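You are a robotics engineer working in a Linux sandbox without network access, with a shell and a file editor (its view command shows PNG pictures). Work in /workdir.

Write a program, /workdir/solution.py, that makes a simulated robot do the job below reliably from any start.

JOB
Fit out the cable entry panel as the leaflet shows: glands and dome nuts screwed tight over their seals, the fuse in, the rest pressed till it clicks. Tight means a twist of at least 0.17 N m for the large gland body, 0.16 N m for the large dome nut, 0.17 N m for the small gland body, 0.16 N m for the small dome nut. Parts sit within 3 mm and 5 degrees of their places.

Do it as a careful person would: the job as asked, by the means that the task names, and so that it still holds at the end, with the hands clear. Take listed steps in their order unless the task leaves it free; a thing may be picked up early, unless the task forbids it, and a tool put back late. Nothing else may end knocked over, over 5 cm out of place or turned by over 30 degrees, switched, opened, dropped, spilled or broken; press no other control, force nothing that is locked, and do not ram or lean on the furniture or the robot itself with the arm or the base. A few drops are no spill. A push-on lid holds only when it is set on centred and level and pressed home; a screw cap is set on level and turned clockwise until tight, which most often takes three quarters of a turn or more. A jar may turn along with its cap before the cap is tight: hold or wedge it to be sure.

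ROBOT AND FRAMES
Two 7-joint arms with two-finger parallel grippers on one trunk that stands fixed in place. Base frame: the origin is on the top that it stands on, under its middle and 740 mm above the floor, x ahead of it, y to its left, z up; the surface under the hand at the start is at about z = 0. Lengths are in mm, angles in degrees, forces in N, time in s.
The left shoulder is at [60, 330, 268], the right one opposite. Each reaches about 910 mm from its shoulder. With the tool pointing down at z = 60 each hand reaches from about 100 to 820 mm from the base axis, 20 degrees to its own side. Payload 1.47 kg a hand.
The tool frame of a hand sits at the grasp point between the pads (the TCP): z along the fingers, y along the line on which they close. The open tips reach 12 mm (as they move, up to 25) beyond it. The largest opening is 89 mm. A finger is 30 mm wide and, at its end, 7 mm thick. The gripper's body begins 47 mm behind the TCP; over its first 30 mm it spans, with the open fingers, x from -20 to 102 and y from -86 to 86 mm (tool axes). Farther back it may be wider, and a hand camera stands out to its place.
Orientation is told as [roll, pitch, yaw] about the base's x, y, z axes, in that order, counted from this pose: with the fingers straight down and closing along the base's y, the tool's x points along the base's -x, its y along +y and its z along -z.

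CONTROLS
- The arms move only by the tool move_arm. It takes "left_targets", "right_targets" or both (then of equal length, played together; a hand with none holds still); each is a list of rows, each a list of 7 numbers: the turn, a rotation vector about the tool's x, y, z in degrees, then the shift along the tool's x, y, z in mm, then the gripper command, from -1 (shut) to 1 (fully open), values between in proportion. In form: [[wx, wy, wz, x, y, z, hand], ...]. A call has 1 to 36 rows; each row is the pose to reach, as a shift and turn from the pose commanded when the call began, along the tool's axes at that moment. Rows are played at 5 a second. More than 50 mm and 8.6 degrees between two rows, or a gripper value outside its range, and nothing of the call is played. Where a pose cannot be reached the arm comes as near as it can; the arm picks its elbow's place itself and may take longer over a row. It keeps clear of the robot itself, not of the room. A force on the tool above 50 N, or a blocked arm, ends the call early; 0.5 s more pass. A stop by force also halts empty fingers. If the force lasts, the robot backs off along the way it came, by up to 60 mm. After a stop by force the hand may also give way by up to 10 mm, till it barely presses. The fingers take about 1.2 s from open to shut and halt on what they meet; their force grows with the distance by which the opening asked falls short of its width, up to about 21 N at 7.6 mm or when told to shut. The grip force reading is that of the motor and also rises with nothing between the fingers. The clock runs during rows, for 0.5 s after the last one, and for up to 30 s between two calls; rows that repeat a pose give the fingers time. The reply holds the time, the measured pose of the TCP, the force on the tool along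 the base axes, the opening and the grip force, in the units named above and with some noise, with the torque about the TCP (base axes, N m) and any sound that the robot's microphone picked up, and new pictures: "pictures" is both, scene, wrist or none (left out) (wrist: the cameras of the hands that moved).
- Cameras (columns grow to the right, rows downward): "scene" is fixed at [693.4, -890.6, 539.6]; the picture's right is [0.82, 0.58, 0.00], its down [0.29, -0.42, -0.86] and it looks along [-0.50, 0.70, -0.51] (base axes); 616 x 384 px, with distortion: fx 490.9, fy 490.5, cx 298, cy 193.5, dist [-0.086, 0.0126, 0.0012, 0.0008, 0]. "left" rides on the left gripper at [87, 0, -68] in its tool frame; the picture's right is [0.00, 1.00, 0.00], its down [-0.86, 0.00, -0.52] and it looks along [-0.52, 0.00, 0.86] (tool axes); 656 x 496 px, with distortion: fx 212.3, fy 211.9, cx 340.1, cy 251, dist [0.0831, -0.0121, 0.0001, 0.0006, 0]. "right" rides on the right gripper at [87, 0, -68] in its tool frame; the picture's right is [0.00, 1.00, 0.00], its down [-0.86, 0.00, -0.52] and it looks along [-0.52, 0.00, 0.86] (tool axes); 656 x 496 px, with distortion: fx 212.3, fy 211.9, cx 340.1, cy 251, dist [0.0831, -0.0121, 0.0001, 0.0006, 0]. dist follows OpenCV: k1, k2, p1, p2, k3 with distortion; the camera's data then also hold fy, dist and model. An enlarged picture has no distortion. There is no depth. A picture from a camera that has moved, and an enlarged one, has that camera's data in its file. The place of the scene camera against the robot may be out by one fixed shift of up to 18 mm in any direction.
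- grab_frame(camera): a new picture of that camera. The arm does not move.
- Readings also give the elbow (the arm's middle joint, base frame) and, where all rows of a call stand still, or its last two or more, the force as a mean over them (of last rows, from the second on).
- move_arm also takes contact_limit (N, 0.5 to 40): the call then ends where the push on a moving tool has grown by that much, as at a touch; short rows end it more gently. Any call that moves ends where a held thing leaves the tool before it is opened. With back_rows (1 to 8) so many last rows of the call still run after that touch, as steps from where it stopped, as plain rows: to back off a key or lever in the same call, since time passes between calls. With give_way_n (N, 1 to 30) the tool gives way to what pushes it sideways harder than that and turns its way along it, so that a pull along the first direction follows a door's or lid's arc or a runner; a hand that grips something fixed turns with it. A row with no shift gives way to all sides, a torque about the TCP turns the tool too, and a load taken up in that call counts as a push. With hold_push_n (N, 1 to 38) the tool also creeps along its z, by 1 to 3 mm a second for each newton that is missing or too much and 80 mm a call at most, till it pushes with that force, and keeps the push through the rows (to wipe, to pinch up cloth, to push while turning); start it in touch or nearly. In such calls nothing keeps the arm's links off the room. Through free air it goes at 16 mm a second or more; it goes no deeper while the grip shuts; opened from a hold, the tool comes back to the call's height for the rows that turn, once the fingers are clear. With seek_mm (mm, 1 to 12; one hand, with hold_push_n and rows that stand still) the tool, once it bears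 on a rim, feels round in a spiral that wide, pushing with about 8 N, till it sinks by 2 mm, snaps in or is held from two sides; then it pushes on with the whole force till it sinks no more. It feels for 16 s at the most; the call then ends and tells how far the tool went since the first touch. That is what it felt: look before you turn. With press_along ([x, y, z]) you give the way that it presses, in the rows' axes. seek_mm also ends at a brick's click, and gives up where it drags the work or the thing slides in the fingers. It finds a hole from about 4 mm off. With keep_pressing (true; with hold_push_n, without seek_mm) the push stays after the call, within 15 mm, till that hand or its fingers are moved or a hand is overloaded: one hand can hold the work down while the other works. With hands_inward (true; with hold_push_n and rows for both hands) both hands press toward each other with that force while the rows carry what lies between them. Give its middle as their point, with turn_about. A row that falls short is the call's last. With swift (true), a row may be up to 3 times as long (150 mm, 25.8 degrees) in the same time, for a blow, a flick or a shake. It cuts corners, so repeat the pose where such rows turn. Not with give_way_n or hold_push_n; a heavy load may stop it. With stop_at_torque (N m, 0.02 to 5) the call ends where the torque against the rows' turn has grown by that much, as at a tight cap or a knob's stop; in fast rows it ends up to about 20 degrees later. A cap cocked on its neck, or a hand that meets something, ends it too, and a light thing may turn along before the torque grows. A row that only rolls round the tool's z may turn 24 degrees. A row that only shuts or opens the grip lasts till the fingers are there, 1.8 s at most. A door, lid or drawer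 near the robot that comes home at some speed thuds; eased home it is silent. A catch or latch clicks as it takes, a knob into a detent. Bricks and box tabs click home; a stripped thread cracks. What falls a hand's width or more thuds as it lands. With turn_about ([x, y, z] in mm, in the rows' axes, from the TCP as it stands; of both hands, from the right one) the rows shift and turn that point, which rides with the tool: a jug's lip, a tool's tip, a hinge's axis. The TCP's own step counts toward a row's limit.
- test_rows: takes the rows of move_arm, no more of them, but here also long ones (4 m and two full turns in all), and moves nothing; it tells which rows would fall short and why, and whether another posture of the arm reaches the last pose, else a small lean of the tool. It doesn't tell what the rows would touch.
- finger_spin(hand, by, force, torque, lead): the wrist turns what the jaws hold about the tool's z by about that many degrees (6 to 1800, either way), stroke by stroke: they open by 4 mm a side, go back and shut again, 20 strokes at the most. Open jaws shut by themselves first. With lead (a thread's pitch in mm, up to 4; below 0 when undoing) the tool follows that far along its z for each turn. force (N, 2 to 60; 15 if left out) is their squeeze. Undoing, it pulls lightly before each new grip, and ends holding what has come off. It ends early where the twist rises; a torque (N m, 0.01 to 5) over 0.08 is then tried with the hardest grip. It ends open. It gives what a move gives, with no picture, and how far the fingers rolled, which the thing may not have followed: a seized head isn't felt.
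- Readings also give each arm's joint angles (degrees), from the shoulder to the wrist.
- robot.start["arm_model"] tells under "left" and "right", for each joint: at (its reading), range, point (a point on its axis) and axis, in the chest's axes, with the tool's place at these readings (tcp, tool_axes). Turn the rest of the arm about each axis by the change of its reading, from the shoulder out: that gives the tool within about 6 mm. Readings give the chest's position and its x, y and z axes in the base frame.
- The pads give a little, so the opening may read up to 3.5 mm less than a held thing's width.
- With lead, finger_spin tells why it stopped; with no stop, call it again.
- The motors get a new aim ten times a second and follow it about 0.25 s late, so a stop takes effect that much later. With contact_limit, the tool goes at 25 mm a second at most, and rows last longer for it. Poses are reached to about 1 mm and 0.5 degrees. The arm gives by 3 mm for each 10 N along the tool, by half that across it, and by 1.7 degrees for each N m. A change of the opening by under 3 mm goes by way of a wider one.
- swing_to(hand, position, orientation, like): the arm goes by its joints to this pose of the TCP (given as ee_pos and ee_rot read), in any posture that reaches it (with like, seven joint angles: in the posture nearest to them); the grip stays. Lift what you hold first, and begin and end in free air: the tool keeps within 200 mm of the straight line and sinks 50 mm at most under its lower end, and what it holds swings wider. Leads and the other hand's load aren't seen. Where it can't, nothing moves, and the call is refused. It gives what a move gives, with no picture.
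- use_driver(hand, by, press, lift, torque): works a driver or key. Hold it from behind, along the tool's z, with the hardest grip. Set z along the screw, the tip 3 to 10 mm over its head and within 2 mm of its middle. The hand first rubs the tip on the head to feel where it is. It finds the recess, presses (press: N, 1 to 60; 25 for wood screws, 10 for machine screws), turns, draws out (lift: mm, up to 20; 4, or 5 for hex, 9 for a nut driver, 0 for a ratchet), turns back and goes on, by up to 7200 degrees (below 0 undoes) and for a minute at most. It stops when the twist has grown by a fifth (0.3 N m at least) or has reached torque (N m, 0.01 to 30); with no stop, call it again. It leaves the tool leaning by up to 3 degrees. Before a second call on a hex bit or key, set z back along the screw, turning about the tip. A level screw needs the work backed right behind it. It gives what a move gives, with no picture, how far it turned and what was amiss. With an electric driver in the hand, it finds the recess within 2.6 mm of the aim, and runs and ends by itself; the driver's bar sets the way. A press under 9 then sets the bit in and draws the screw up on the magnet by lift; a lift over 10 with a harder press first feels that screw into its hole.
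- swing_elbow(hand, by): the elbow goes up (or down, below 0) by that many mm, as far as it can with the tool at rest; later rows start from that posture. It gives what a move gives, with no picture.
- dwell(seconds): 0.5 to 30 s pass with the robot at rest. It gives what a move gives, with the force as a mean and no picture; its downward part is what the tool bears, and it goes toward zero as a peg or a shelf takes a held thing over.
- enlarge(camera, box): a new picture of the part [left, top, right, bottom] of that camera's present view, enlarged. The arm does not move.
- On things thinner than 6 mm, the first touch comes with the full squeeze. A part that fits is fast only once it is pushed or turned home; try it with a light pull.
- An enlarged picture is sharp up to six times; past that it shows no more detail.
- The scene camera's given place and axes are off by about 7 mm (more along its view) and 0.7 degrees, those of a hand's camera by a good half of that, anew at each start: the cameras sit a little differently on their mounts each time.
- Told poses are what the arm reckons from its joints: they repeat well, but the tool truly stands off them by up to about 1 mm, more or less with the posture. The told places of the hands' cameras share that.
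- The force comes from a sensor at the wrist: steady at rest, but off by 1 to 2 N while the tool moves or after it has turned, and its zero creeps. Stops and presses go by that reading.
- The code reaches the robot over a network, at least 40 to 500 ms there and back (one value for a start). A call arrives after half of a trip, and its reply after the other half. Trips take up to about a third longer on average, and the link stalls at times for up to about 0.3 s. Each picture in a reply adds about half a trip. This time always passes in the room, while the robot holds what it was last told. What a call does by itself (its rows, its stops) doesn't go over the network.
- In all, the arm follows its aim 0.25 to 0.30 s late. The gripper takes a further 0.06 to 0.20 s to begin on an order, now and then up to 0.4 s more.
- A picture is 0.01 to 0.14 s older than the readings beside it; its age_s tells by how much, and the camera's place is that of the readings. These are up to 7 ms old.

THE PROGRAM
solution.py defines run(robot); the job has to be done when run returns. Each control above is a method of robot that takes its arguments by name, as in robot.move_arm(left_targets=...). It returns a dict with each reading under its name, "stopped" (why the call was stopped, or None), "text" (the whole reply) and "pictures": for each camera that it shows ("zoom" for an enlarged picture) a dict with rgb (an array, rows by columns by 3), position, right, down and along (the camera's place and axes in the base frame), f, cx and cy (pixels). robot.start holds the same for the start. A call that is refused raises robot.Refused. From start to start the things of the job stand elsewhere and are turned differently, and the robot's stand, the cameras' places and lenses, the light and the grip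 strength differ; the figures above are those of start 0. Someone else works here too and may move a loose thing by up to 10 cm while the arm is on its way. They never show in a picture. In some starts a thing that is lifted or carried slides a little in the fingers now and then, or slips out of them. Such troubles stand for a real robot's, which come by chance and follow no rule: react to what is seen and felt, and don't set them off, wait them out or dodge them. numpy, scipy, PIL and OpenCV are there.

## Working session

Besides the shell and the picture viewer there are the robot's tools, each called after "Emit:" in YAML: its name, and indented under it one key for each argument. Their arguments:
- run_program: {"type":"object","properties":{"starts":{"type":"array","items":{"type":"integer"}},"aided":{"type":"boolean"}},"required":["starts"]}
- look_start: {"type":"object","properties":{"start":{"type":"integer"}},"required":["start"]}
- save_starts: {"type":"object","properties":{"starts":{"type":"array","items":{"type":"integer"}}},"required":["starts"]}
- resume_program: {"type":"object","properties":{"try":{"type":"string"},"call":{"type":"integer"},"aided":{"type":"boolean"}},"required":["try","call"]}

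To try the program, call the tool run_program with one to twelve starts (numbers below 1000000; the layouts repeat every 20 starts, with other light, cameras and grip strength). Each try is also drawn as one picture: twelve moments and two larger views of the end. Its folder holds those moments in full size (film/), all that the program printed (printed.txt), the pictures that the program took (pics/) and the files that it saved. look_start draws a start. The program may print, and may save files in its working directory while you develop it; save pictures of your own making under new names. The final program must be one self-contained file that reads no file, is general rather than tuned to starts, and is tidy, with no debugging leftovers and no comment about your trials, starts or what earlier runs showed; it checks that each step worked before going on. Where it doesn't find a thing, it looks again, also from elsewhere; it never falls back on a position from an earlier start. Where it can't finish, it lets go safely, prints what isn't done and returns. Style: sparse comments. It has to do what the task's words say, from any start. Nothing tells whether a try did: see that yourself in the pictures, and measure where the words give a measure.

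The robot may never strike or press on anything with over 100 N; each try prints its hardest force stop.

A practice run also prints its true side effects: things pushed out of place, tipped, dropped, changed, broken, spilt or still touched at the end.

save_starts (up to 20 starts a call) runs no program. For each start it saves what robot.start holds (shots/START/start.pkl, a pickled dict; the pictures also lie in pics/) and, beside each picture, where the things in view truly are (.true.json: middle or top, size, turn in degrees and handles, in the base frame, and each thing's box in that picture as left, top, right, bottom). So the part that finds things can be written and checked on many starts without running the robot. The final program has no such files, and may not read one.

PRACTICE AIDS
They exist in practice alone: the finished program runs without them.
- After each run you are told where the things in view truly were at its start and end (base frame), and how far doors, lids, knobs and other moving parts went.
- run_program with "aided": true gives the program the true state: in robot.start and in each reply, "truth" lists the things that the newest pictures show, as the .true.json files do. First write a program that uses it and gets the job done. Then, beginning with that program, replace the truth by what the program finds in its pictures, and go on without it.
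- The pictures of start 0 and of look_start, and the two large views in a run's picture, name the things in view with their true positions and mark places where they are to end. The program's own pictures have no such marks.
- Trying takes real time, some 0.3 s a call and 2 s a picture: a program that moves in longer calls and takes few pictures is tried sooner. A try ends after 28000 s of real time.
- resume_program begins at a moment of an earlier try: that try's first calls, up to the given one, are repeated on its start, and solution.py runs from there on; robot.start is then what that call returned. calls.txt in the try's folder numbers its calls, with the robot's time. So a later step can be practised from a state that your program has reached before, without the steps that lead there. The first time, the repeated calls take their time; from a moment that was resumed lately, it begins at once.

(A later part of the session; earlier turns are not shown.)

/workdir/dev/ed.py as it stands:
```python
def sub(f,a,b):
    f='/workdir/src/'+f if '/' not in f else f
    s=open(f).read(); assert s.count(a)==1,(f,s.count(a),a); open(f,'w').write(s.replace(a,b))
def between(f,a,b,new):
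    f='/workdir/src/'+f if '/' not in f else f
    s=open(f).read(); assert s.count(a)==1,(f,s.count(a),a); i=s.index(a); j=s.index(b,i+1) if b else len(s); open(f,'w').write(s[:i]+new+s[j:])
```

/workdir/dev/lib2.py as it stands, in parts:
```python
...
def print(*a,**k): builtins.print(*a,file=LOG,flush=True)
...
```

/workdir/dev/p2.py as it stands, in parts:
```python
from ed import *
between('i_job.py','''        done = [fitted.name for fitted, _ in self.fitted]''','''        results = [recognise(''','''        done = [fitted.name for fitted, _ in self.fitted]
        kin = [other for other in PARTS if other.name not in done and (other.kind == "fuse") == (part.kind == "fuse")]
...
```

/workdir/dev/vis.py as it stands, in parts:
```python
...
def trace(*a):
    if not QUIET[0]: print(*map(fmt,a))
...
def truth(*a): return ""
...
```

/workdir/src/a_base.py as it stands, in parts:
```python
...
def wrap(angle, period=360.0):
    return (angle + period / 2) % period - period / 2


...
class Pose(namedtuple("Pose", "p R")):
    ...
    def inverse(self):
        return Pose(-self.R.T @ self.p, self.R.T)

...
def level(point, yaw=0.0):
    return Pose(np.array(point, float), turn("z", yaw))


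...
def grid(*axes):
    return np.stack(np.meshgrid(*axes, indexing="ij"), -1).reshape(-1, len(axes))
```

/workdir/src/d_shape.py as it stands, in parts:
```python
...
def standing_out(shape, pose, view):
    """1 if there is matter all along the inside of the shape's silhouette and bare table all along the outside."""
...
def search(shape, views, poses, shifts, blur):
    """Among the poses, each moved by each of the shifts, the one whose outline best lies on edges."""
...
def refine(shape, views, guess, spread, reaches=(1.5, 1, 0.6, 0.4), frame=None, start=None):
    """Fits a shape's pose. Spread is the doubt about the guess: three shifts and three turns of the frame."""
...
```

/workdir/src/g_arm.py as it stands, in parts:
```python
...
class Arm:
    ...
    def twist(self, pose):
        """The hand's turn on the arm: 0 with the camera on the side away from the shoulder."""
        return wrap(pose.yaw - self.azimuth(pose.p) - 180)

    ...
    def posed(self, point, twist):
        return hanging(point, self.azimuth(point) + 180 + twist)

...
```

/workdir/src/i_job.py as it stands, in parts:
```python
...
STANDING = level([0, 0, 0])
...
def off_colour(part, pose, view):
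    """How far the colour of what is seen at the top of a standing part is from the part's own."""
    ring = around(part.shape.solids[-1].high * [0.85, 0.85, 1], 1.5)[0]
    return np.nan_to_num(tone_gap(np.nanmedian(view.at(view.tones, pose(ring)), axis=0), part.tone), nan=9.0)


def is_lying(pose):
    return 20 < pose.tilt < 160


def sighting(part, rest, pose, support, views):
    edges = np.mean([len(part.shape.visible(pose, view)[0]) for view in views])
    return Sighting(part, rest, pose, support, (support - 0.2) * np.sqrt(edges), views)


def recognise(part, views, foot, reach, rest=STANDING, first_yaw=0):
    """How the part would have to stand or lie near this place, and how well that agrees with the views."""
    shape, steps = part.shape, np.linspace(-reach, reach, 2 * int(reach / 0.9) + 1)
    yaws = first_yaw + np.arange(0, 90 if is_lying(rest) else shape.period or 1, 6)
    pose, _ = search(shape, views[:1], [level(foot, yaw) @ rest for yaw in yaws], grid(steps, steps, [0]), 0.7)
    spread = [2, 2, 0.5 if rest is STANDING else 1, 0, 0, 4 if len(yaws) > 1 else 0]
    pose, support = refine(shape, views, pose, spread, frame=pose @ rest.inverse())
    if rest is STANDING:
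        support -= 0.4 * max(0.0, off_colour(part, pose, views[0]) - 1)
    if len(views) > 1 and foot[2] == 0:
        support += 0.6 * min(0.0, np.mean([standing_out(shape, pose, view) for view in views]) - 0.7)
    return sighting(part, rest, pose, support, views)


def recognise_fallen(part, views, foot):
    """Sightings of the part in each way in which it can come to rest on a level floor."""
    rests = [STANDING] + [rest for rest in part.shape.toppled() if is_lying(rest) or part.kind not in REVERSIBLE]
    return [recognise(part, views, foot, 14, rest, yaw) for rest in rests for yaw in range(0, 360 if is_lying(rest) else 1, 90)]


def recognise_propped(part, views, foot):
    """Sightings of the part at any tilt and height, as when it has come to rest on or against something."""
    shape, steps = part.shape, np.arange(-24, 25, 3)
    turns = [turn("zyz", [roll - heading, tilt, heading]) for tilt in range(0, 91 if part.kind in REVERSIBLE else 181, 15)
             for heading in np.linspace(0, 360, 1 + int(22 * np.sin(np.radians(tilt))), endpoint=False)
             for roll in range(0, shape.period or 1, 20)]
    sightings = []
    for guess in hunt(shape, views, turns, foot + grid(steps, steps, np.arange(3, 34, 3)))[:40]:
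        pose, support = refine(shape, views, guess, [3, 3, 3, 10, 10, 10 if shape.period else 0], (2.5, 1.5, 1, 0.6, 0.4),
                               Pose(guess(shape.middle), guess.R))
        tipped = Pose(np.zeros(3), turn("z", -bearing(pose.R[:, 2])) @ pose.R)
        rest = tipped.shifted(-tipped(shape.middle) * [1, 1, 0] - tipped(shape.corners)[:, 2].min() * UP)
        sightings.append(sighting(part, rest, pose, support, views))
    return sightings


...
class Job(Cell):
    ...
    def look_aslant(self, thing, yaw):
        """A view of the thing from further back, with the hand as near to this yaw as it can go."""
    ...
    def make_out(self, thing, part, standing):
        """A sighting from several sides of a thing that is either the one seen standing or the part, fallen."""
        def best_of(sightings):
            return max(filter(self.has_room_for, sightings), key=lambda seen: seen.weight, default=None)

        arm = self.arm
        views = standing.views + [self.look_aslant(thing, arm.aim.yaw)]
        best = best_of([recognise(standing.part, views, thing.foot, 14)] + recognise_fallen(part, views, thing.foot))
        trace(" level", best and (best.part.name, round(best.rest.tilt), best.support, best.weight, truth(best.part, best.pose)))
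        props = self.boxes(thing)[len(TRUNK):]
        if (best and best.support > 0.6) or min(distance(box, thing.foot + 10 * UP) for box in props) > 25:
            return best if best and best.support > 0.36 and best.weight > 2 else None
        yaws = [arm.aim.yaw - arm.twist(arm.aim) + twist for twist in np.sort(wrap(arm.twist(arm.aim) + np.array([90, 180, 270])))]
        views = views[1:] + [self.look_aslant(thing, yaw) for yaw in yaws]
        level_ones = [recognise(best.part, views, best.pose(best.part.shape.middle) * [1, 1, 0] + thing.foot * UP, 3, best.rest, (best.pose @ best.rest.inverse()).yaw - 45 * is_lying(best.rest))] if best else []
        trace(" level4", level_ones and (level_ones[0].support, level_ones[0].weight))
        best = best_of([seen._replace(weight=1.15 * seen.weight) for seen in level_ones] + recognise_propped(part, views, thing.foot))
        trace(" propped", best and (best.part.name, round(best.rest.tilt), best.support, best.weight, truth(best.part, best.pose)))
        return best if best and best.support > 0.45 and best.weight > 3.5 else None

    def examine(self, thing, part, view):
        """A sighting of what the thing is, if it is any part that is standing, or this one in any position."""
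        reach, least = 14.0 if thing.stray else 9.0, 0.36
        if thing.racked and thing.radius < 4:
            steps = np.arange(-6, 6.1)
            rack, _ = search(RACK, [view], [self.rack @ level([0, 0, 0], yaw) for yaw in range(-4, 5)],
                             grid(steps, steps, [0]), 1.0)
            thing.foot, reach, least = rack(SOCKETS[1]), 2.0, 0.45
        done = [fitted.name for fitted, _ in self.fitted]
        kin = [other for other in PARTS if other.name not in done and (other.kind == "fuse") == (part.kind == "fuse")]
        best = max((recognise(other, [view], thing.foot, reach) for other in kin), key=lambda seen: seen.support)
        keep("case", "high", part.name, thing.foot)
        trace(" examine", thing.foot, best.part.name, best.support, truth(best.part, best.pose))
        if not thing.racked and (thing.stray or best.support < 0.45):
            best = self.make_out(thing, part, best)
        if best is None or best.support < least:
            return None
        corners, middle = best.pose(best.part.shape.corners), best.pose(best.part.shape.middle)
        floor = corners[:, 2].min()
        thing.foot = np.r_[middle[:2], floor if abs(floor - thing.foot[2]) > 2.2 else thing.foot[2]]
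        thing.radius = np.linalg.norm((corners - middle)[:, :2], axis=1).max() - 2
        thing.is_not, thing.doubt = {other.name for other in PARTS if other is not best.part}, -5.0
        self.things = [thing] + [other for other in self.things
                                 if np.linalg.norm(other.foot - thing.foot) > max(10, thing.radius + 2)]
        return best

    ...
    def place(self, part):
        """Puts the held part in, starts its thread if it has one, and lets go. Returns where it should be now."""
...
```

```bash
cd /workdir; cat runs/029_*/log.txt | grep " propped " | python3 -c "
import sys,re,numpy as np
rows=[]
for l in sys.stdin:
    m=re.search(r'propped \[(.*?),(-?\d+),(-?[\d.]+),(-?[\d.]+),(.*)',l)
    if not m: print(l.strip()); continue
    e=re.search(r'e\[(.*?)\]',m[5]); err=np.linalg.norm(eval(e[1])) if e else -1
    rows.append((float(m[4]),float(m[3]),round(err,1),m[1],m[2]))
rows.sort(reverse=True)
print(len(rows))
for r in rows[:22]: print(r)
"; for r in runs/029_*; do grep -E "RESULT" $r/log.txt | grep True | cut -c1-100 | sed "s/^/${r:14} /"; done; cat src/d_shape.py | sed -n 95,179p
```

```text
47
(8.98, 0.65, np.float64(0.3), 'large gland body', '0')
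(5.68, 0.67, np.float64(1.3), 'red gland seal', '28')
(5.04, 0.53, np.float64(1.4), 'blue gland seal', '0')
(4.64, 0.61, np.float64(0.6), 'red gland seal', '0')
(4.22, 0.54, np.float64(1.1), 'blue gland seal', '90')
(4.19, 0.56, np.float64(1.2), 'red gland seal', '0')
(4.02, 0.55, np.float64(1.0), 'blue gland seal', '53')
(3.53, 0.51, np.float64(1.2), 'red gland seal', '1')
(3.09, 0.46, np.float64(0.6), 'red gland seal', '46')
(1.51, 0.49, np.float64(64.7), 'blue gland seal', '86')
(1.43, 0.49, np.float64(266.0), 'red gland seal', '21')
(1.31, 0.33, np.float64(77.5), 'red gland seal', '7')
(1.28, 0.45, np.float64(67.5), 'red gland seal', '22')
(1.27, 0.31, np.float64(204.1), 'red gland seal', '4')
(1.24, 0.3, np.float64(5.0), 'red gland seal', '8')
(1.18, 0.41, np.float64(66.9), 'red gland seal', '22')
(1.14, 0.68, np.float64(85.4), 'red gland seal', '89')
(1.12, 0.39, np.float64(69.9), 'red gland seal', '13')
(1.03, 0.29, np.float64(141.2), 'blue gland seal', '71')
(0.98, 0.34, np.float64(22.4), 'red gland seal', '94')
(0.9, 0.29, np.float64(312.3), 'red gland seal', '82')
(0.85, 0.29, np.float64(54.8), 'red gland seal', '89')
220 542 RESULT FAIL red gland seal True the red gland seal was not found within reach
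221 394 RESULT FAIL red gland seal True the red gland seal was not found within reach
221 1184 RESULT FAIL blue gland seal True the blue gland seal could not be fitted
222 1016 RESULT FAIL red gland seal True the red gland seal could not be fitted
222 1868 RESULT FAIL blue gland seal True the blue gland seal could not be fitted
223 190 RESULT ok large gland body True 144
223 400 RESULT ok small gland body True 209
223 884 RESULT FAIL red gland seal True the red gland seal was not found within reach
223 1785 RESULT FAIL blue gland seal True the blue gland seal could not be fitted
225 217 RESULT ok large gland body True 175
225 300 RESULT ok small gland body True 83
226 2052 RESULT FAIL blue gland seal True the blue gland seal could not be fitted
227 776 RESULT FAIL red gland seal True the red gland seal does not go home
236 156 RESULT ok large gland body True 115
236 305 RESULT ok small gland body True 149
236 1331 RESULT FAIL red gland seal True the red gland seal could not be fitted

    def placed(self, pose):
        return [Solid(pose(solid.low), pose(solid.high)) for solid in self.solids]

    def box(self, pose, margin):
        side = self.radius + margin
        return pose(grid([-side, side], [-side, side], [-margin / 2, self.height + margin / 2]))


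def standing_out(shape, pose, view):
    """1 if there is matter all along the inside of the shape's silhouette and bare table all along the outside."""
    mask = np.zeros(view.size[::-1], np.uint8)
    for solid in shape.placed(pose):
        pixels = np.nan_to_num(view.project(np.vstack([solid.low, solid.high])))
        cv2.fillConvexPoly(mask, cv2.convexHull(np.clip(pixels, -3000, 3000).astype(np.int32)), 1)
    inward, outward = (cv2.distanceTransform(side, cv2.DIST_L2, 5) * view.pixel_size(pose.p) for side in (mask, 1 - mask))
    inner, outer = (view.matter[(depth > 0.5) & (depth < 2.5)] for depth in (inward, outward))
    return inner.sum() / max(inner.size, 1) - outer.sum() / max(outer.size, 1)


def slopes_of(view, point, blur):
    """The picture's slopes along its rows and columns, after a blur of so many mm at the point."""
    sigma = blur / view.pixel_size(point)
    smooth = cv2.GaussianBlur(view.rgb, (0, 0), sigma)
    gain = 2.5 * np.hypot(sigma, 1) / 8 / np.sqrt(smooth.mean(2, keepdims=True) + 10)
    return [cv2.Sobel(smooth, -1, *order) * gain.astype(np.float32) for order in ((1, 0), (0, 1))]


def edginess(x, y, cos, sin):
    """How much these slopes look like an edge with that normal."""
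    across, lengthwise = (np.linalg.norm(slope, axis=-1) for slope in (x * cos + y * sin, y * cos - x * sin))
    return np.nan_to_num(np.tanh(across / 2) - np.tanh(lengthwise / 2))


def search(shape, views, poses, shifts, blur):
    """Among the poses, each moved by each of the shifts, the one whose outline best lies on edges."""
    scores = np.zeros((len(poses), len(shifts)))
    for view in views:
        slopes = slopes_of(view, poses[0].p, blur)
        for row, pose in zip(scores, poses):
            points, tangents = (array[::2] for array in shape.visible(pose, view))
            if len(points) < 5:
                continue
            normals = unit(view.project(pose(points + 0.1 * tangents)) - view.project(pose(points))) @ [[0, -1], [1, 0]]
            pixels = view.project(pose(points) + shifts[:, None])
            row += edginess(*(view.sample(slope, pixels) for slope in slopes), normals[:, :1], normals[:, 1:]).mean(1)
    pose, shift = np.unravel_index(scores.argmax(), scores.shape)
    return poses[pose].shifted(shifts[shift]), scores.max() / len(views)


def hunt(shape, views, turns, places, blur=1.4):
    """A rough search for the shape in many turns with its middle at many places. Gives poses, best first."""
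    centre, scores = places.mean(0), np.zeros((len(turns), len(places)), np.float32)
    poses = [Pose(centre - R @ shape.middle, R) for R in turns]
    for view in views:
        slopes = slopes_of(view, centre, blur)
        maps = np.pad([edginess(*slopes, np.cos(k * np.pi / 12), np.sin(k * np.pi / 12)) for k in range(12)], 1)[1:-1]
        spots = np.nan_to_num(view.project(places)).astype(np.float32).T[..., None] + 1.5
        scales = (view.pixel_size(centre) / view.pixel_size(places)).astype(np.float32)[:, None]
        for row, pose in zip(scores, poses):
            points, tangents = shape.outline(pose.inverse()(view.pose.p))
            points, tangents = (array[::len(points) // 50 + 1] for array in (points, tangents))
            pixels = np.nan_to_num(view.project(pose(points)))
            normals = np.nan_to_num(view.project(pose(points + 0.1 * tangents)) - pixels) @ [[0, -1], [1, 0]]
            x, y = spots + scales * (pixels - view.project(centre)).astype(np.float32).T[:, None]
            x, y = (np.clip(axis.astype(np.int32), 0, size + 1) for axis, size in zip((x, y), view.size))
            row += maps[np.round(bearing(normals.T) / 15).astype(int) % 12, y, x].mean(1)
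    return [poses[k].shifted(places[scores[k].argmax()] - centre) for k in np.argsort(-scores.max(1))]


def refine(shape, views, guess, spread, reaches=(1.5, 1, 0.6, 0.4), frame=None, start=None):
    """Fits a shape's pose. Spread is the doubt about the guess: three shifts and three turns of the frame."""
    frame = guess if frame is None else frame

    def pose_of(x):
        return frame @ Pose(x[:3], spin(x[3:])) @ frame.inverse() @ guess

    def model(x, view):
        return *shape.visible(pose_of(x), view), lambda x, points: pose_of(x)(points)

    if start is not None:
        step = frame.inverse() @ start @ guess.inverse() @ frame
        start = np.r_[step.p, spin_of(step.R)]
    x, support = align(views, model, np.zeros(6), spread, reaches, start)
    return pose_of(x), support
```

```bash
cd /workdir; cp -r src src_bak8; cd dev; python3 - <<'E'
from ed import *
between('i_job.py','def recognise(part, views, foot','def recognise_fallen','''def confirm(part, rest, pose, views):
    """A sighting of the part resting this way about here, which tells how well that agrees with the views."""
    shape, floor = part.shape, pose @ rest.inverse()
    spread = [2, 2, 0.5 if rest is STANDING else 1, 0, 0, 4 if shape.period or is_lying(rest) else 0]
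    pose, support = refine(shape, views, pose, spread, frame=floor)
    if rest is STANDING:
        support -= 0.4 * max(0.0, off_colour(part, pose, views[0]) - 1)
    if len(views) > 1 and floor.p[2] < 2.5:
        support += 0.6 * min(0.0, np.mean([standing_out(shape, pose, view) for view in views]) - 0.7)
    return sighting(part, rest, pose, support, views)


def recognise(part, views, foot, reach, rest=STANDING, first_yaw=0):
    """The best sighting of the part standing or lying near this place."""
    steps = np.linspace(-reach, reach, 2 * int(reach / 0.9) + 1)
    yaws = first_yaw + np.arange(0, 90 if is_lying(rest) else part.shape.period or 1, 6)
    pose, _ = search(part.shape, views[:1], [level(foot, yaw) @ rest for yaw in yaws], grid(steps, steps, [0]), 0.7)
    return confirm(part, rest, pose, views)


''')
sub('i_job.py','np.arange(3, 34, 3)','np.arange(3, 40, 3)')
between('i_job.py','        yaws = [arm.aim.yaw - arm.twist(arm.aim) + twist','    def examine','''        twists = np.sort(wrap(arm.twist(arm.aim) + np.array([90, 180, 270])))
        views = views[1:] + [self.look_aslant(thing, arm.posed(thing.foot, twist).yaw) for twist in twists]
        sightings = recognise_propped(part, views, thing.foot)
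        if best:
            again = confirm(best.part, best.rest, best.pose, views)
            trace(" level4", again.support, again.weight)
            sightings.append(again._replace(weight=1.15 * again.weight))
        best = best_of(sightings)
        trace(" propped", best and (best.part.name, round(best.rest.tilt), best.support, best.weight, truth(best.part, best.pose)))
        return best if best and best.support > 0.4 and best.weight > 2.7 else None

''')
E
cd ..; cat src/a_base.py src/b_view.py
```

```text
"""Fits out the cable entry panel: two glands, indicator, inlet, fuse holder, grommet, fuse and cap."""
from collections import namedtuple
from functools import cached_property
from itertools import chain

import cv2
import numpy as np
from scipy import ndimage
from scipy.optimize import least_squares
from scipy.spatial.transform import Rotation

UP = np.array([0.0, 0.0, 1.0])
DOWN = np.diag([-1.0, 1.0, -1.0])


class Trouble(Exception):
    pass


# ---------------------------------------------------------------- geometry

def wrap(angle, period=360.0):
    return (angle + period / 2) % period - period / 2


def turn(axes, angles):
    return Rotation.from_euler(axes, angles, degrees=True).as_matrix()


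def spin(vector):
    return Rotation.from_rotvec(vector, degrees=True).as_matrix()


def spin_of(matrix):
    return Rotation.from_matrix(matrix).as_rotvec(degrees=True)


def unit(vectors):
    return vectors / (np.linalg.norm(vectors, axis=-1, keepdims=True) + 1e-12)


def bearing(vector):
    return np.degrees(np.arctan2(vector[1], vector[0]))


class Pose(namedtuple("Pose", "p R")):
    def __call__(self, points):
        return np.asarray(points, float) @ self.R.T + self.p

    def __matmul__(self, other):
        return Pose(self(other.p), self.R @ other.R)

    def inverse(self):
        return Pose(-self.R.T @ self.p, self.R.T)

    def shifted(self, step):
        return Pose(self.p + step, self.R)

    def toward(self, other, share):
        return Pose(self.p + share * (other.p - self.p), self.R @ spin(share * spin_of(self.R.T @ other.R)))

    def apart(self, other):
        return np.linalg.norm(np.r_[other.p - self.p, spin_of(self.R.T @ other.R)])

    @property
    def yaw(self):
        return bearing(self.R[:, 1]) - 90

    @property
    def tilt(self):
        return np.degrees(np.arccos(np.clip(self.R[2, 2], -1, 1)))


def level(point, yaw=0.0):
    return Pose(np.array(point, float), turn("z", yaw))


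def hanging(point, yaw):
    return Pose(np.array(point, float), turn("z", yaw) @ DOWN)


def leaning(angle):
    """Leans a hand about its closing line, toward the camera's side."""
    return Pose(np.zeros(3), turn("y", -angle))


def polygon(radius, corners=40):
    angles = np.arange(corners) * 2 * np.pi / corners
    return radius * np.c_[np.cos(angles), np.sin(angles)]


def rectangle(x, y):
    return np.array([[x, y], [-x, y], [-x, -y], [x, -y]], float)


def keyed(x, y, chamfer):
    return np.array([[x, y - chamfer], [x - chamfer, y], [chamfer - x, y], [-x, y - chamfer], [-x, -y], [x, -y]])


def at_height(outline, z):
    return np.c_[outline, np.full(len(outline), float(z))]


def along(starts, ends, spacing):
    """Evenly spaced points on line segments, with each one's direction and segment."""
    counts = np.maximum(1, np.round(np.linalg.norm(ends - starts, axis=1) / spacing)).astype(int)
    index = np.repeat(np.arange(len(starts)), counts)
    share = (np.arange(len(index)) - (np.cumsum(counts) - counts)[index] + 0.5) / counts[index]
    return starts[index] + share[:, None] * (ends - starts)[index], unit(ends - starts)[index], index


def around(ring, spacing):
    return along(ring, np.roll(ring, -1, axis=0), spacing)[:2]


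def grid(*axes):
    return np.stack(np.meshgrid(*axes, indexing="ij"), -1).reshape(-1, len(axes))


# ---------------------------------------------------------------- pictures

class View:
    """A picture with its camera. The mount error is a shift, a turn and a change of focal length."""

    def __init__(self, picture, mount=np.zeros(7), table=None):
        self.rgb = cv2.GaussianBlur(np.asarray(picture["rgb"], np.float32), (0, 0), 0.7)
        axes = np.array([picture[key] for key in ("right", "down", "along")], float).T
        self.told = Pose(np.array(picture["position"], float), axes)
        self.told_focal = np.array([picture["f"], picture.get("fy", picture["f"])], float)
        self.centre = np.array([picture["cx"], picture["cy"]], float)
        self.dist = np.array(picture.get("dist", np.zeros(5)), float)
        self.size = np.array(self.rgb.shape[1::-1])
        self.table = self.table_colour() if table is None else table
        self.hand, self.fingers, self.screens = None, [], []
        self.remount(mount)

    def remount(self, mount):
        self.pose = self.told @ Pose(mount[:3], spin(mount[3:6]))
        self.focal = self.told_focal * (1 + mount[6] / 100)

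    def table_colour(self):
        pixels = self.rgb[::4, ::4].reshape(-1, 3)
        green = (pixels[:, 1] > 1.25 * pixels[:, 0]) & (pixels[:, 1] > pixels[:, 2]) & (pixels[:, 1] > 50)
        return np.median(pixels[green], axis=0) if green.sum() > 50 else np.array([80.0, 125.0, 105.0])

    def project(self, points):
        local = (points - self.pose.p) @ self.pose.R
        depth = np.where(local[..., 2] > 0.4 * np.hypot(local[..., 0], local[..., 1]), local[..., 2], np.nan)
        x, y = local[..., 0] / depth, local[..., 1] / depth
        k1, k2, p1, p2, k3 = self.dist
        r2 = x * x + y * y
        k = 1 + r2 * (k1 + r2 * (k2 + r2 * k3))
        bent = [x * k + 2 * p1 * x * y + p2 * (r2 + 2 * x * x), y * k + p1 * (r2 + 2 * y * y) + 2 * p2 * x * y]
        return np.stack(bent, -1) * self.focal + self.centre

    def cast(self, pixels, z):
        k = np.array([[self.focal[0], 0, self.centre[0]], [0, self.focal[1], self.centre[1]], [0, 0, 1]])
        flat = cv2.undistortPoints(np.asarray(pixels, float).reshape(-1, 1, 2), k, self.dist)[:, 0]
        rays = np.c_[flat, np.ones(len(flat))] @ self.pose.R.T
        return self.pose.p + rays * ((z - self.pose.p[2]) / np.minimum(rays[:, 2], -1e-3))[:, None]

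    def pixel_size(self, point):
        return (point - self.pose.p) @ self.pose.R[:, 2] / self.focal[0]

    def sample(self, image, pixels):
        """Values of a float image at pixels; NaN outside the picture."""
        flat = np.nan_to_num(pixels.reshape(-1, 2), nan=-9.0).astype(np.float32)
        table = np.pad(flat, ((0, 1024 - len(flat) % 1024), (0, 0))).reshape(-1, 1024, 2)
        values = cv2.remap(image, table, None, cv2.INTER_LINEAR, borderValue=(np.nan,) * 4)
        return values.reshape(-1, *image.shape[2:])[:len(flat)].reshape(pixels.shape[:-1] + image.shape[2:])

    def at(self, image, points):
        return self.sample(image, self.project(points))

    @cached_property
    def tones(self):
        """Lightness, redness and blueness against the table top; 0 is neutral in the last two."""
        logs = np.log(self.rgb + 6) - np.log(self.table + 6).astype(np.float32)
        return np.dstack([logs.mean(2), logs[..., 0] - logs[..., 1] - 0.42, logs[..., 2] - logs[..., 1] - 0.16])

    @cached_property
    def matter(self):
        """From 0 where the green table shows to 1 where something else does."""
        light, red, blue = np.moveaxis(self.tones, 2, 0)
        green = -red / 0.42 * np.exp(np.clip(light, 0, 0.4))
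        signs = (0.75 - green) / 0.5, (-red - 0.65) / 0.2, (blue - 0.05) / 0.2, (-0.9 - light) / 0.4
        return np.clip(np.max(signs, axis=0), 0, 1)

    def edges(self, points, tangents, reach):
        """Looks across model edges, up to reach mm either way: where they show, their normals and contrast."""
        pixels = self.project(points)
        normals = unit(self.project(points + 0.1 * tangents) - pixels) @ [[0, -1], [1, 0]]
        span = max(2.5, reach / np.median(self.pixel_size(points)))
        steps = np.arange(-np.ceil(span) - 1, np.ceil(span) + 1.1, 0.5)
        profile = self.sample(self.rgb, pixels[:, None] + steps[:, None] * normals[:, None])
        slope = np.nan_to_num(np.linalg.norm(profile[:, 2:] - profile[:, :-2], axis=2))
        peaks = (slope[:, 1:-1] >= slope[:, :-2]) & (slope[:, 1:-1] > slope[:, 2:])
        steps = steps[2:-2]
        best = np.argmax(peaks * np.sqrt(slope[:, 1:-1]) * np.exp(-(steps / span) ** 2), axis=1)
        rows = np.arange(len(points))
        before, peak, after = (slope[rows, best + k] for k in range(3))
        offset = steps[best] + 0.25 * (after - before) / np.maximum(2 * peak - before - after, 1e-3)
        contrast = peak * peaks[rows, best] / np.sqrt(profile[rows, best + 2].mean(1) + 10)
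        seen = np.isfinite(profile).all(axis=(1, 2))
        return pixels + offset[:, None] * normals, normals, np.where(seen, contrast, np.nan)


def align(views, model, guess, spread, reaches, start=None):
    """Fits parameters so that a model's edges fall on those in the views.

    model(x, view) gives the visible edge points and tangents in the model's own frame and a function
    that turns parameters and such points into pixels. Returns the parameters and the share of edges found.
    """
    x, spread = np.array(guess if start is None else start, float), np.array(spread, float)
    free = np.flatnonzero(spread)
    support = 0.0
    for reach in reaches:
        matches = []
        for view in views:
            points, tangents, place = model(x, view)
            if len(points) > 5:
                world = place(x, points)
                found, normals, contrast = view.edges(world, place(x, points + tangents) - world, reach)
                seen = np.isfinite(contrast)
                matches.append((view, place, points[seen], found[seen], normals[seen], contrast[seen],
                                view.pixel_size(world[seen])))
        if sum(len(match[2]) for match in matches) < 10:
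            return x, 0.0

        def gaps(x):
            return np.concatenate([((view.project(place(x, points)) - found) * normals).sum(1) * scale
                                   for view, place, points, found, normals, _, scale in matches])

        trust = np.clip(np.concatenate([match[5] for match in matches]) - 0.2, 0, 1)
        noise = np.maximum(0.25 * reach, 0.5 * np.concatenate([match[6] for match in matches]))
        gap = gaps(x)
        slopes = np.stack([(gaps(x + 0.01 * np.eye(len(x))[k]) - gap) / 0.01 for k in free], 1)
        gap, slopes = np.nan_to_num(gap, nan=99.0), np.nan_to_num(slopes)
        step = np.zeros(len(free))
        for _ in range(6):
            # Neighbouring edge points share their errors, hence the 0.1.
            weights = 0.1 * trust / (1 + ((gap + slopes @ step) / noise / 1.5) ** 2) ** 2 / noise ** 2
            stiffness = slopes.T @ (weights[:, None] * slopes) + np.diag(spread[free] ** -2.0)
            step = np.linalg.solve(stiffness, (guess - x)[free] / spread[free] ** 2 - slopes.T @ (weights * gap))
        x[free] += step
        support = np.mean(np.clip(2 * trust, 0, 1) / (1 + ((gap + slopes @ step) / noise / 2) ** 4))
    return x, support
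```

```bash
cd /workdir; cat src/c_panel.py; sed -n 1,94p src/d_shape.py; cat src/e_parts.py src/f_room.py
```

```text
# ---------------------------------------------------------------- panel and leaflet

PANEL_TOP = 45.0
HOLES = {
    "M32": ((-85, 4), polygon(15.6)),
    "M25": ((-18, 4), polygon(12.3)),
    "ON": ((38, 28), polygon(8.0)),
    "230 V": ((92, 28), keyed(14.05, 9.95, 6.0)),
    "FUSE": ((38, -22), polygon(6.6)),
    "DATA": ((92, -24), polygon(10.95)),
}
BOARD = np.array([[210, 0, 0], [210, 135, 265], [-210, 135, 265], [-210, 0, 0]], float)


def panel_rims(holes, spacing=1.5):
    """Edge points of the panel's top face, with the metal on their right."""
    rims = [around(at_height(HOLES[name][1] + HOLES[name][0], 0), spacing) for name in holes]
    starts, ends = np.array([[[-120, 60, 0], [120, -60, 0]], [[120, 60, 0], [-120, -60, 0]]], float)
    rims.append(along(starts, ends, 3 * spacing)[:2])
    return [np.vstack(column) for column in zip(*rims)]


def spread_out(points, poses):
    """Points of a model under each of many poses (x, y, yaw)."""
    flat = (points[:, 0] + 1j * points[:, 1]) * np.exp(1j * np.radians(poses[:, 2:])) + poses[:, :1] + 1j * poses[:, 1:2]
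    return np.stack([flat.real, flat.imag, np.broadcast_to(points[:, 2], flat.shape)], -1)


def panel_scores(views, poses):
    inner, outer = [], []
    for centre, outline in HOLES.values():
        radius = np.linalg.norm(outline, axis=1)
        inner.append(centre + polygon(0.45 * radius.min(), 6))
        outer.append(centre + polygon(radius.max() + 5, 6))
    for side in (-1, 1):
        inner.append(np.c_[np.linspace(-100, 100, 6), np.full(6, 66 * side)])
        outer.append(np.c_[np.linspace(-100, 100, 6), np.full(6, 54 * side)])
    points = spread_out(at_height(np.vstack(inner + outer), PANEL_TOP), poses)
    scores = []
    for view in views:
        red = view.at(np.log(view.rgb[..., 0] + 6), points).reshape(len(poses), 2, -1, 6)
        step = red[:, 1].min(2) - red[:, 0].mean(2)
        scores.append(np.nan_to_num(np.clip(step / 0.4, -0.5, 1)).mean(1))
    return np.max(scores, axis=0)


def find_panel(views):
    """Tries the hole pattern in every direction from each yellow patch that may be a clamp."""
    best, best_score = None, 0.55
    yaws = np.arange(-180, 180, 2.0)
    heading = np.c_[np.cos(np.radians(yaws)), np.sin(np.radians(yaws))]
    for view in views:
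        light, red, blue = np.moveaxis(view.tones, 2, 0)
        yellow = (blue < -0.4) & (red > 0.05) & (red < 0.55) & (light > -0.6)
        _, _, stats, centres = cv2.connectedComponentsWithStats(yellow.astype(np.uint8))
        for area, centre in zip(stats[1:, 4], centres[1:]):
            clamp = view.cast(centre, PANEL_TOP + 4)[0]
            if not 150 < area * view.pixel_size(clamp) ** 2 < 3000 or np.linalg.norm(clamp) > 1000:
                continue
            poses = np.vstack([np.c_[clamp[:2] + 142 * end * heading, yaws] for end in (-1, 1)])
            nudges = grid([-4, -2, 0, 2, 4], [-4, -2, 0, 2, 4], [-1, 0, 1])
            poses = (poses[np.argsort(-panel_scores([view], poses))[:3], None] + nudges).reshape(-1, 3)
            scores = panel_scores([view], poses)
            if scores.max() > best_score:
                best, best_score = poses[scores.argmax()], scores.max()
    trace("panel", best, best_score)
    return None if best is None else level([*best[:2], PANEL_TOP], best[2])


def hides_wall(points, tangents, pose, view):
    """Rim points behind which the sheet's own thickness does not show."""
    return (np.cross(UP, tangents) * unit(pose.inverse()(view.pose.p) - points)).sum(1) < 0.12


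def calibrate(views, panel):
    """The hand camera's mount error and the panel's pose, from views taken all round."""
    points, tangents = panel_rims(HOLES)
    centres = at_height([centre for centre, _ in HOLES.values()], 0)

    def pose_of(x):
        return level([x[7], x[8], PANEL_TOP], x[9])

    def model(x, view):
        def place(x, points):
            view.remount(x[:7])
            return pose_of(x)(points)
        keep = hides_wall(points, tangents, pose_of(x), view)
        return points[keep], tangents[keep], place

    guess = np.r_[np.zeros(7), panel.p[:2], panel.yaw]
    spread = np.array([5, 5, 5, 0.7, 0.7, 0.7, 0.2, 15, 15, 4])
    poses = guess[7:] + grid(np.arange(-22, 23, 2), np.arange(-22, 23, 2), np.arange(-3, 4))
    sightings = []
    for view in views:
        view.remount(guess[:7])
        scores = panel_scores([view], poses)
        if scores.max() > 0.6:
            *place, yaw = poses[scores > scores.max() - 0.03].mean(0)
            sightings.append((view, view.project(level([*place, PANEL_TOP], yaw)(centres))))

    def misses(x):
        pixels = [(view.project(model(x, view)[2](x, centres)) - seen) * view.pixel_size(panel.p)
                  for view, seen in sightings]
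        return np.nan_to_num(np.r_[np.ravel(pixels) / 3, (x - guess) / spread])

    start = least_squares(misses, guess, loss="soft_l1", x_scale=spread).x
    x, support = align(views, model, guess, spread, (4, 3, 2, 1, 0.6, 0.6), start)
    trace("calibration", x, support)
    return x[:7], pose_of(x), support


def find_leaflet(views, panel):
    """The pose of the leaflet's lower edge: a white sheet leaning away from the panel."""
    u = np.linspace(-190, 190, 9)
    v = np.linspace(0.08, 0.5, 4)[:, None]
    inner = np.vstack([np.c_[u, np.full(9, 5), np.full(9, 10)]] +
                      [v * BOARD[1] * [0, 1, 1] + [side * 198, 0, 0] for side in (-1, 1)])
    outer = np.vstack([np.c_[u, np.full(9, -12), np.zeros(9)]] +
                      [v * BOARD[1] * [0, 1, 1] + [side * 224, 0, 0] for side in (-1, 1)])
    papers = [view.matter * np.clip(view.tones[..., 0] / 0.2 + 0.5, 0, 1) for view in views]

    def best_of(poses, blur):
        points = spread_out(np.vstack([inner, outer]), poses)
        total = 0
        for view, paper in zip(views, papers):
            seen = view.at(cv2.GaussianBlur(paper, (0, 0), blur), points)
            total = total + np.nan_to_num(seen[:, :len(inner)] - seen[:, len(inner):]).mean(1)
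        return poses[np.argsort(-total)[:5]], total.max() / len(views)

    places = grid(np.arange(-300, 301, 25), np.arange(80, 400, 12), np.arange(-42, 43, 6))
    poses, _ = best_of(np.c_[panel(at_height(places[:, :2], 0))[:, :2], places[:, 2] + panel.yaw], 3)
    nudges = grid(np.arange(-15, 16, 5), np.arange(-15, 16, 5), np.arange(-4, 5, 2))
    poses, score = best_of((poses[:, None] + nudges).reshape(-1, 3), 2)
    if score < 0.15:
        return None
    points, tangents = along(BOARD[[3, 0, 2]], BOARD[[0, 1, 3]], 8)[:2]
    x, support = align(views, lambda x, view: (points, tangents, lambda x, p: level([x[0], x[1], 0], x[2])(p)),
                       poses[0], [8, 8, 2], (10, 6, 4))
    trace("leaflet", x, score, support)
    return level([x[0], x[1], 0], x[2])


# ---------------------------------------------------------------- shapes

class Solid:
    """The convex body between two rings of corners that run anticlockwise."""

    def __init__(self, low, high):
        self.low, self.high = low, high
        self.sides = unit(np.cross(np.roll(low, -1, axis=0) - low, high - low))
        axis = unit(high.mean(0) - low.mean(0))
        self.normals = np.vstack([self.sides, axis, -axis])
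        self.offsets = (self.normals * np.vstack([low, high[0], low[0]])).sum(1)

    def hides(self, points, eye, margin):
        room = self.offsets + margin - points @ self.normals.T
        rate = (eye - points) @ self.normals.T
        share = room / np.where(rate == 0, 1e-9, rate)
        return np.where(rate >= 0, share, 1).min(1) > np.maximum(np.where(rate < 0, share, 0).max(1), 0)


def in_sight(points, eye, solids, margin):
    hidden = np.zeros(len(points), bool)
    for solid in solids:
        hidden |= solid.hides(points, eye, margin)
    return ~hidden


def lathe(*profile):
    rings = [at_height(polygon(radius), z) for z, radius in profile]
    return [Solid(low, high) for low, high in zip(rings, rings[1:]) if high[0, 2] > low[0, 2]]


def prism(low, high, outline):
    return [Solid(at_height(outline, low), at_height(outline, high))]


def hexagon(across_flats):
    return polygon(across_flats / np.sqrt(3), 6)


class Shape:
    """A stack of solids standing on z = 0, with the rims of its openings. Period is its symmetry in degrees."""

    def __init__(self, solids, rims=(), period=0):
        self.solids, self.period = solids, period
        self.corners = np.vstack([np.vstack([solid.low, solid.high]) for solid in solids])
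        self.height, self.radius = self.corners[:, 2].max(), np.linalg.norm(self.corners[:, :2], axis=1).max()
        self.spacing = min(1.5, self.radius / 8)
        rings = {ring.tobytes(): ring for solid in solids for ring in (solid.low, solid.high)}
        creases = [around(ring, self.spacing) for ring in rings.values()]
        creases += [along(s.low, s.high, self.spacing)[:2] for s in solids if len(s.low) < 10]
        self.creases = [np.vstack(column) for column in zip(*creases)]
        self.surface = np.vstack([self.creases[0]] + [along(solid.low, solid.high, 1.5)[0] for solid in solids])
        self.rims = [around(at_height(polygon(rim) if np.isscalar(rim) else rim, z), self.spacing) for z, rim in rims]
        volumes = [np.ptp(solid.low[:, 0]) * np.ptp(solid.low[:, 1]) * (solid.high - solid.low)[0, 2] for solid in solids]
        self.middle = np.average([(solid.low + solid.high)[0, 2] / 2 for solid in solids], weights=volumes) * UP

    def outline(self, eye):
        """The edge points that an eye sees, and their tangents."""
        edges = [self.creases]
        for solid in self.solids:
            facing = (solid.sides * (eye - solid.low)).sum(1) > 0
            limb = facing != np.roll(facing, 1)
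            if len(solid.low) >= 10 and limb.any():
                edges.append(along(solid.low[limb], solid.high[limb], self.spacing)[:2])
        points, tangents = (np.vstack(column) for column in zip(*edges))
        keep = in_sight(points, eye, self.solids, -0.05)
        keep &= np.linalg.norm(np.cross(tangents, unit(eye - points)), axis=1) > 0.35
        rims = [rim for rim in self.rims if (eye[2] > self.height if rim[0][0, 2] else eye[2] < 0)]
        return [np.vstack(column) for column in zip((points[keep], tangents[keep]), *rims)]

    def toppled(self):
        """The ways other than upright in which it can lie on a level floor, each tipped about the y axis."""
        rests = []
        for roll in (0, 90, 180, 270) if self.period == 360 else (90,):
            side = (self.corners - self.middle) @ turn("z", roll).T[:, ::2]
            hull = cv2.convexHull(side.round(1).astype(np.float32))[:, 0].astype(float)
            for start, end in zip(hull, np.roll(hull, -1, axis=0)):
                length, way = np.linalg.norm(end - start), unit(end - start)
                tilt = round(bearing(way)) % 360
                if length > 4 and -2 < -start @ way < length + 2 and (0 < tilt < 180 or (tilt, roll) == (180, 90)):
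                    tipped = turn("zy", [roll, tilt])
                    rests.append(Pose(-(tipped @ self.middle) * [1, 1, 0] - (self.corners @ tipped[2]).min() * UP, tipped))
        return rests

    def visible(self, pose, view):
        points, tangents = self.outline(pose.inverse()(view.pose.p))
        keep = in_sight(pose(points), view.pose.p, view.screens, 0.4)
        return points[keep], tangents[keep]

    def across(self, angle):
        """Its width between jaws that are turned against it by this angle."""
        return np.ptp(self.corners @ turn("z", angle)[:, 1])


# ---------------------------------------------------------------- the parts

def gland_body(thread, flats, neck, bore):
    solids = lathe((0, thread), (8, thread)) + prism(8, 18, hexagon(flats)) + lathe((18, neck), (30, neck))
    return Shape(solids, [(30, bore), (0, bore - 2.5)], 60)


def dome_nut(flats, bore):
    solids = prism(0, 13, hexagon(flats)) + lathe((13, flats / 2), (16.4, flats / 2), (20.7, flats / 2 - 4.1))
    return Shape(solids, [(20.7, bore + 0.7), (20, bore), (0, flats / 2 - 2.7)], 60)


def seal(radius, bore):
    return Shape(lathe((0, radius), (20.5, radius), (22, radius - 1.5)), [(21, bore)])


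def inlet():
    corner = np.array([[18, 12], [16, 14]])
    flange = np.vstack([corner, corner[::-1] * [-1, 1], -corner, corner[::-1] * [1, -1]])
    pins = [(25, rectangle(1.1, 2) + centre) for centre in ([-7, -2], [7, -2], [0, 2])]
    return Shape(prism(0, 17, keyed(13.7, 9.6, 6)) + prism(17, 27, flange), [(27, keyed(12.5, 8.3, 5))] + pins, 360)


# Tips: how far above its foot a part is gripped. Entry, seat: its foot's height at the opening and when home.
Part = namedtuple("Part", "name kind shape tone tips hole entry seat")
REVERSIBLE = ("seal", "fuse")
BLACK, GREY = (-0.55, 0, 0), (0.45, 0, 0)
PARTS = [
    Part("large gland body", "body", gland_body(15.3, 37, 15.8, 12.7), BLACK, 10.5, "M32", 45, 37),
    Part("small gland body", "body", gland_body(12, 30, 12.2, 9.1), GREY, 10.5, "M25", 45, 37),
    Part("red gland seal", "seal", seal(12.4, 7.9), (-0.1, 0.75, -0.25), 15.5, "M32", 68, 55),
    Part("blue gland seal", "seal", seal(8.9, 4.4), (0, -0.5, 0.45), 15.5, "M25", 68, 55),
    Part("large dome nut", "nut", dome_nut(37, 8.6), BLACK, 3, "M32", 77, 62),
    Part("small dome nut", "nut", dome_nut(30, 5.0), GREY, 3, "M25", 77, 62),
    Part("green indicator", "snap", Shape(lathe((0, 7.7), (20, 7.7), (20, 11), (28, 11), (28, 9.1), (35, 8.8))),
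         (-0.3, -1.15, -0.6), 22.5, "ON", 45, 25),
    Part("mains inlet", "snap", inlet(), BLACK, 19.5, "230 V", 45, 29.5),
    Part("fuse holder", "snap", Shape(lathe((0, 6.3), (20, 6.3), (20, 10), (30.7, 10)), [(30.2, 3.4)]),
         (-0.25, 0.25, -0.14), 23, "FUSE", 45, 25),
    Part("white grommet", "snap", Shape(lathe((0, 10.7), (7, 10.7), (7, 15), (15, 15), (17, 13)), [(17, 6.9), (16, 5.9)]),
         (0.6, 0, 0), 9.5, "DATA", 45, 38),
    Part("fuse", "fuse", Shape(lathe((0, 3.1), (31.5, 3.1))), GREY, 24, "FUSE", 56, 34),
    Part("fuse cap", "cap", Shape(lathe((0, 7.9), (13.2, 7.9), (14, 7.1)), [(0, 3.4)]), (0.1, 0.5, -0.6), 3.5, "FUSE", 63, 56),
]


# ---------------------------------------------------------------- clearance

Box = namedtuple("Box", "pose half rounding")


def block(pose, low, high, rounding=0.0):
    low, high = np.array(low, float), np.array(high, float)
    return Box(pose @ level((low + high) / 2), (high - low) / 2, rounding)


def column(pose, radius, height):
    return block(pose, [-radius, -radius, 0], [radius, radius, height], radius)


def solid_of(box):
    return Solid(*(box.pose(at_height(rectangle(*box.half[:2]), side * box.half[2])) for side in (-1, 1)))


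def distance(box, points):
    """From each point to the box; below 0 inside."""
    pose, half, rounding = box
    x, y, z = np.moveaxis(np.abs((points - pose.p) @ pose.R) - half + [rounding, rounding, 0], -1, 0)
    side = np.hypot(np.maximum(x, 0), np.maximum(y, 0)) + np.minimum(np.maximum(x, y), 0) - rounding
    return np.hypot(np.maximum(side, 0), np.maximum(z, 0)) + np.minimum(np.maximum(side, z), 0)


def skin(low, high, spacing):
    counts = 2 + (np.subtract(high, low) / spacing).astype(int)
    points = grid(*map(np.linspace, low, high, counts))
    return points[(np.isclose(points, low) | np.isclose(points, high)).any(1)]


def tip_reach(opening):
    """How far the finger tips stand out beyond the TCP."""
    return np.sqrt(55.0 ** 2 - (opening / 2 - 8.935) ** 2) - 30.04


def finger_blocks(opening):
    """Opposite corners of the boxes that make up both fingers, in tool axes."""
    tip, y = tip_reach(opening), opening / 2
    half = [([-15, y, tip - 18], [15, y + 7.5, tip]), ([-15, y, tip - 48], [15, y + 15, tip - 18]),
            ([-15, y, tip - 100], [15, y + 41, tip - 48])]
    return half + [([a[0], -b[1], a[2]], [b[0], -a[1], b[2]]) for a, b in half]


HAND_BODY = np.vstack([skin([-38, -60, -170], [38, 60, -70], 26), skin([66, -18, -92], [108, 18, -47], 19),
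                       skin([-45, -45, -290], [45, 45, -195], 46)])
# The wrist stands out 76 mm to one side of the hand's axis. This takes in the sides and the camera's side.
WRIST = skin([-45, -120, -290], [45, 120, -200], 25)
GROUND = block(level([0, 0, 0]), [-2000, -2000, -50], [2000, 2000, 0])
TRUNK = [
    column(level([0, 0, 0]), 47, 86),
    block(level([0, 0, 0]), [-118, -31, 80], [78, 31, 106]),
    column(Pose(100 * UP, turn("y", -14)), 22, 700),
    column(level([60, 330, 0]), 66, 330),
    column(level([60, -330, 0]), 66, 330),
    column(level([0, 335, 0]), 48, 90),
    column(level([0, -335, 0]), 48, 90),
]


def hand_points(opening):
    fingers = [skin(low, high, [4, 4, 9] if high[2] > 0 else [8, 8, 16]) for low, high in finger_blocks(opening)]
    return np.vstack(fingers + [HAND_BODY])


def fixture_boxes(panel):
    boxes = [block(panel, [-135, -60, -45], [135, 60, 0]), block(panel, [-157, -56, -45], [157, 56, -1]),
             block(panel, [-184, -13, -45], [184, 13, -36])]
    for end in (-1, 1):
        clamp = panel @ level([143 * end, 0, 0])
        boxes += [block(clamp, [-18, -15, 0], [18, 15, 4.5]), column(clamp @ level([4 * end, 0, 0]), 6, 9)]
    return boxes


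def leaflet_boxes(leaflet):
    sheet = leaflet @ Pose(np.zeros(3), turn("x", -27))
    return [block(sheet, [-213, -2, 0], [213, 172, 299]), block(leaflet, [-900, 290, 0], [900, 400, 900])]


def clearances(boxes, poses, points):
    """The least distance of the hand's points from each box (rows) in each pose (columns)."""
    cloud = np.stack([pose(points) for pose in poses])
    return np.array([distance(box, cloud).min(1) for box in boxes])
```

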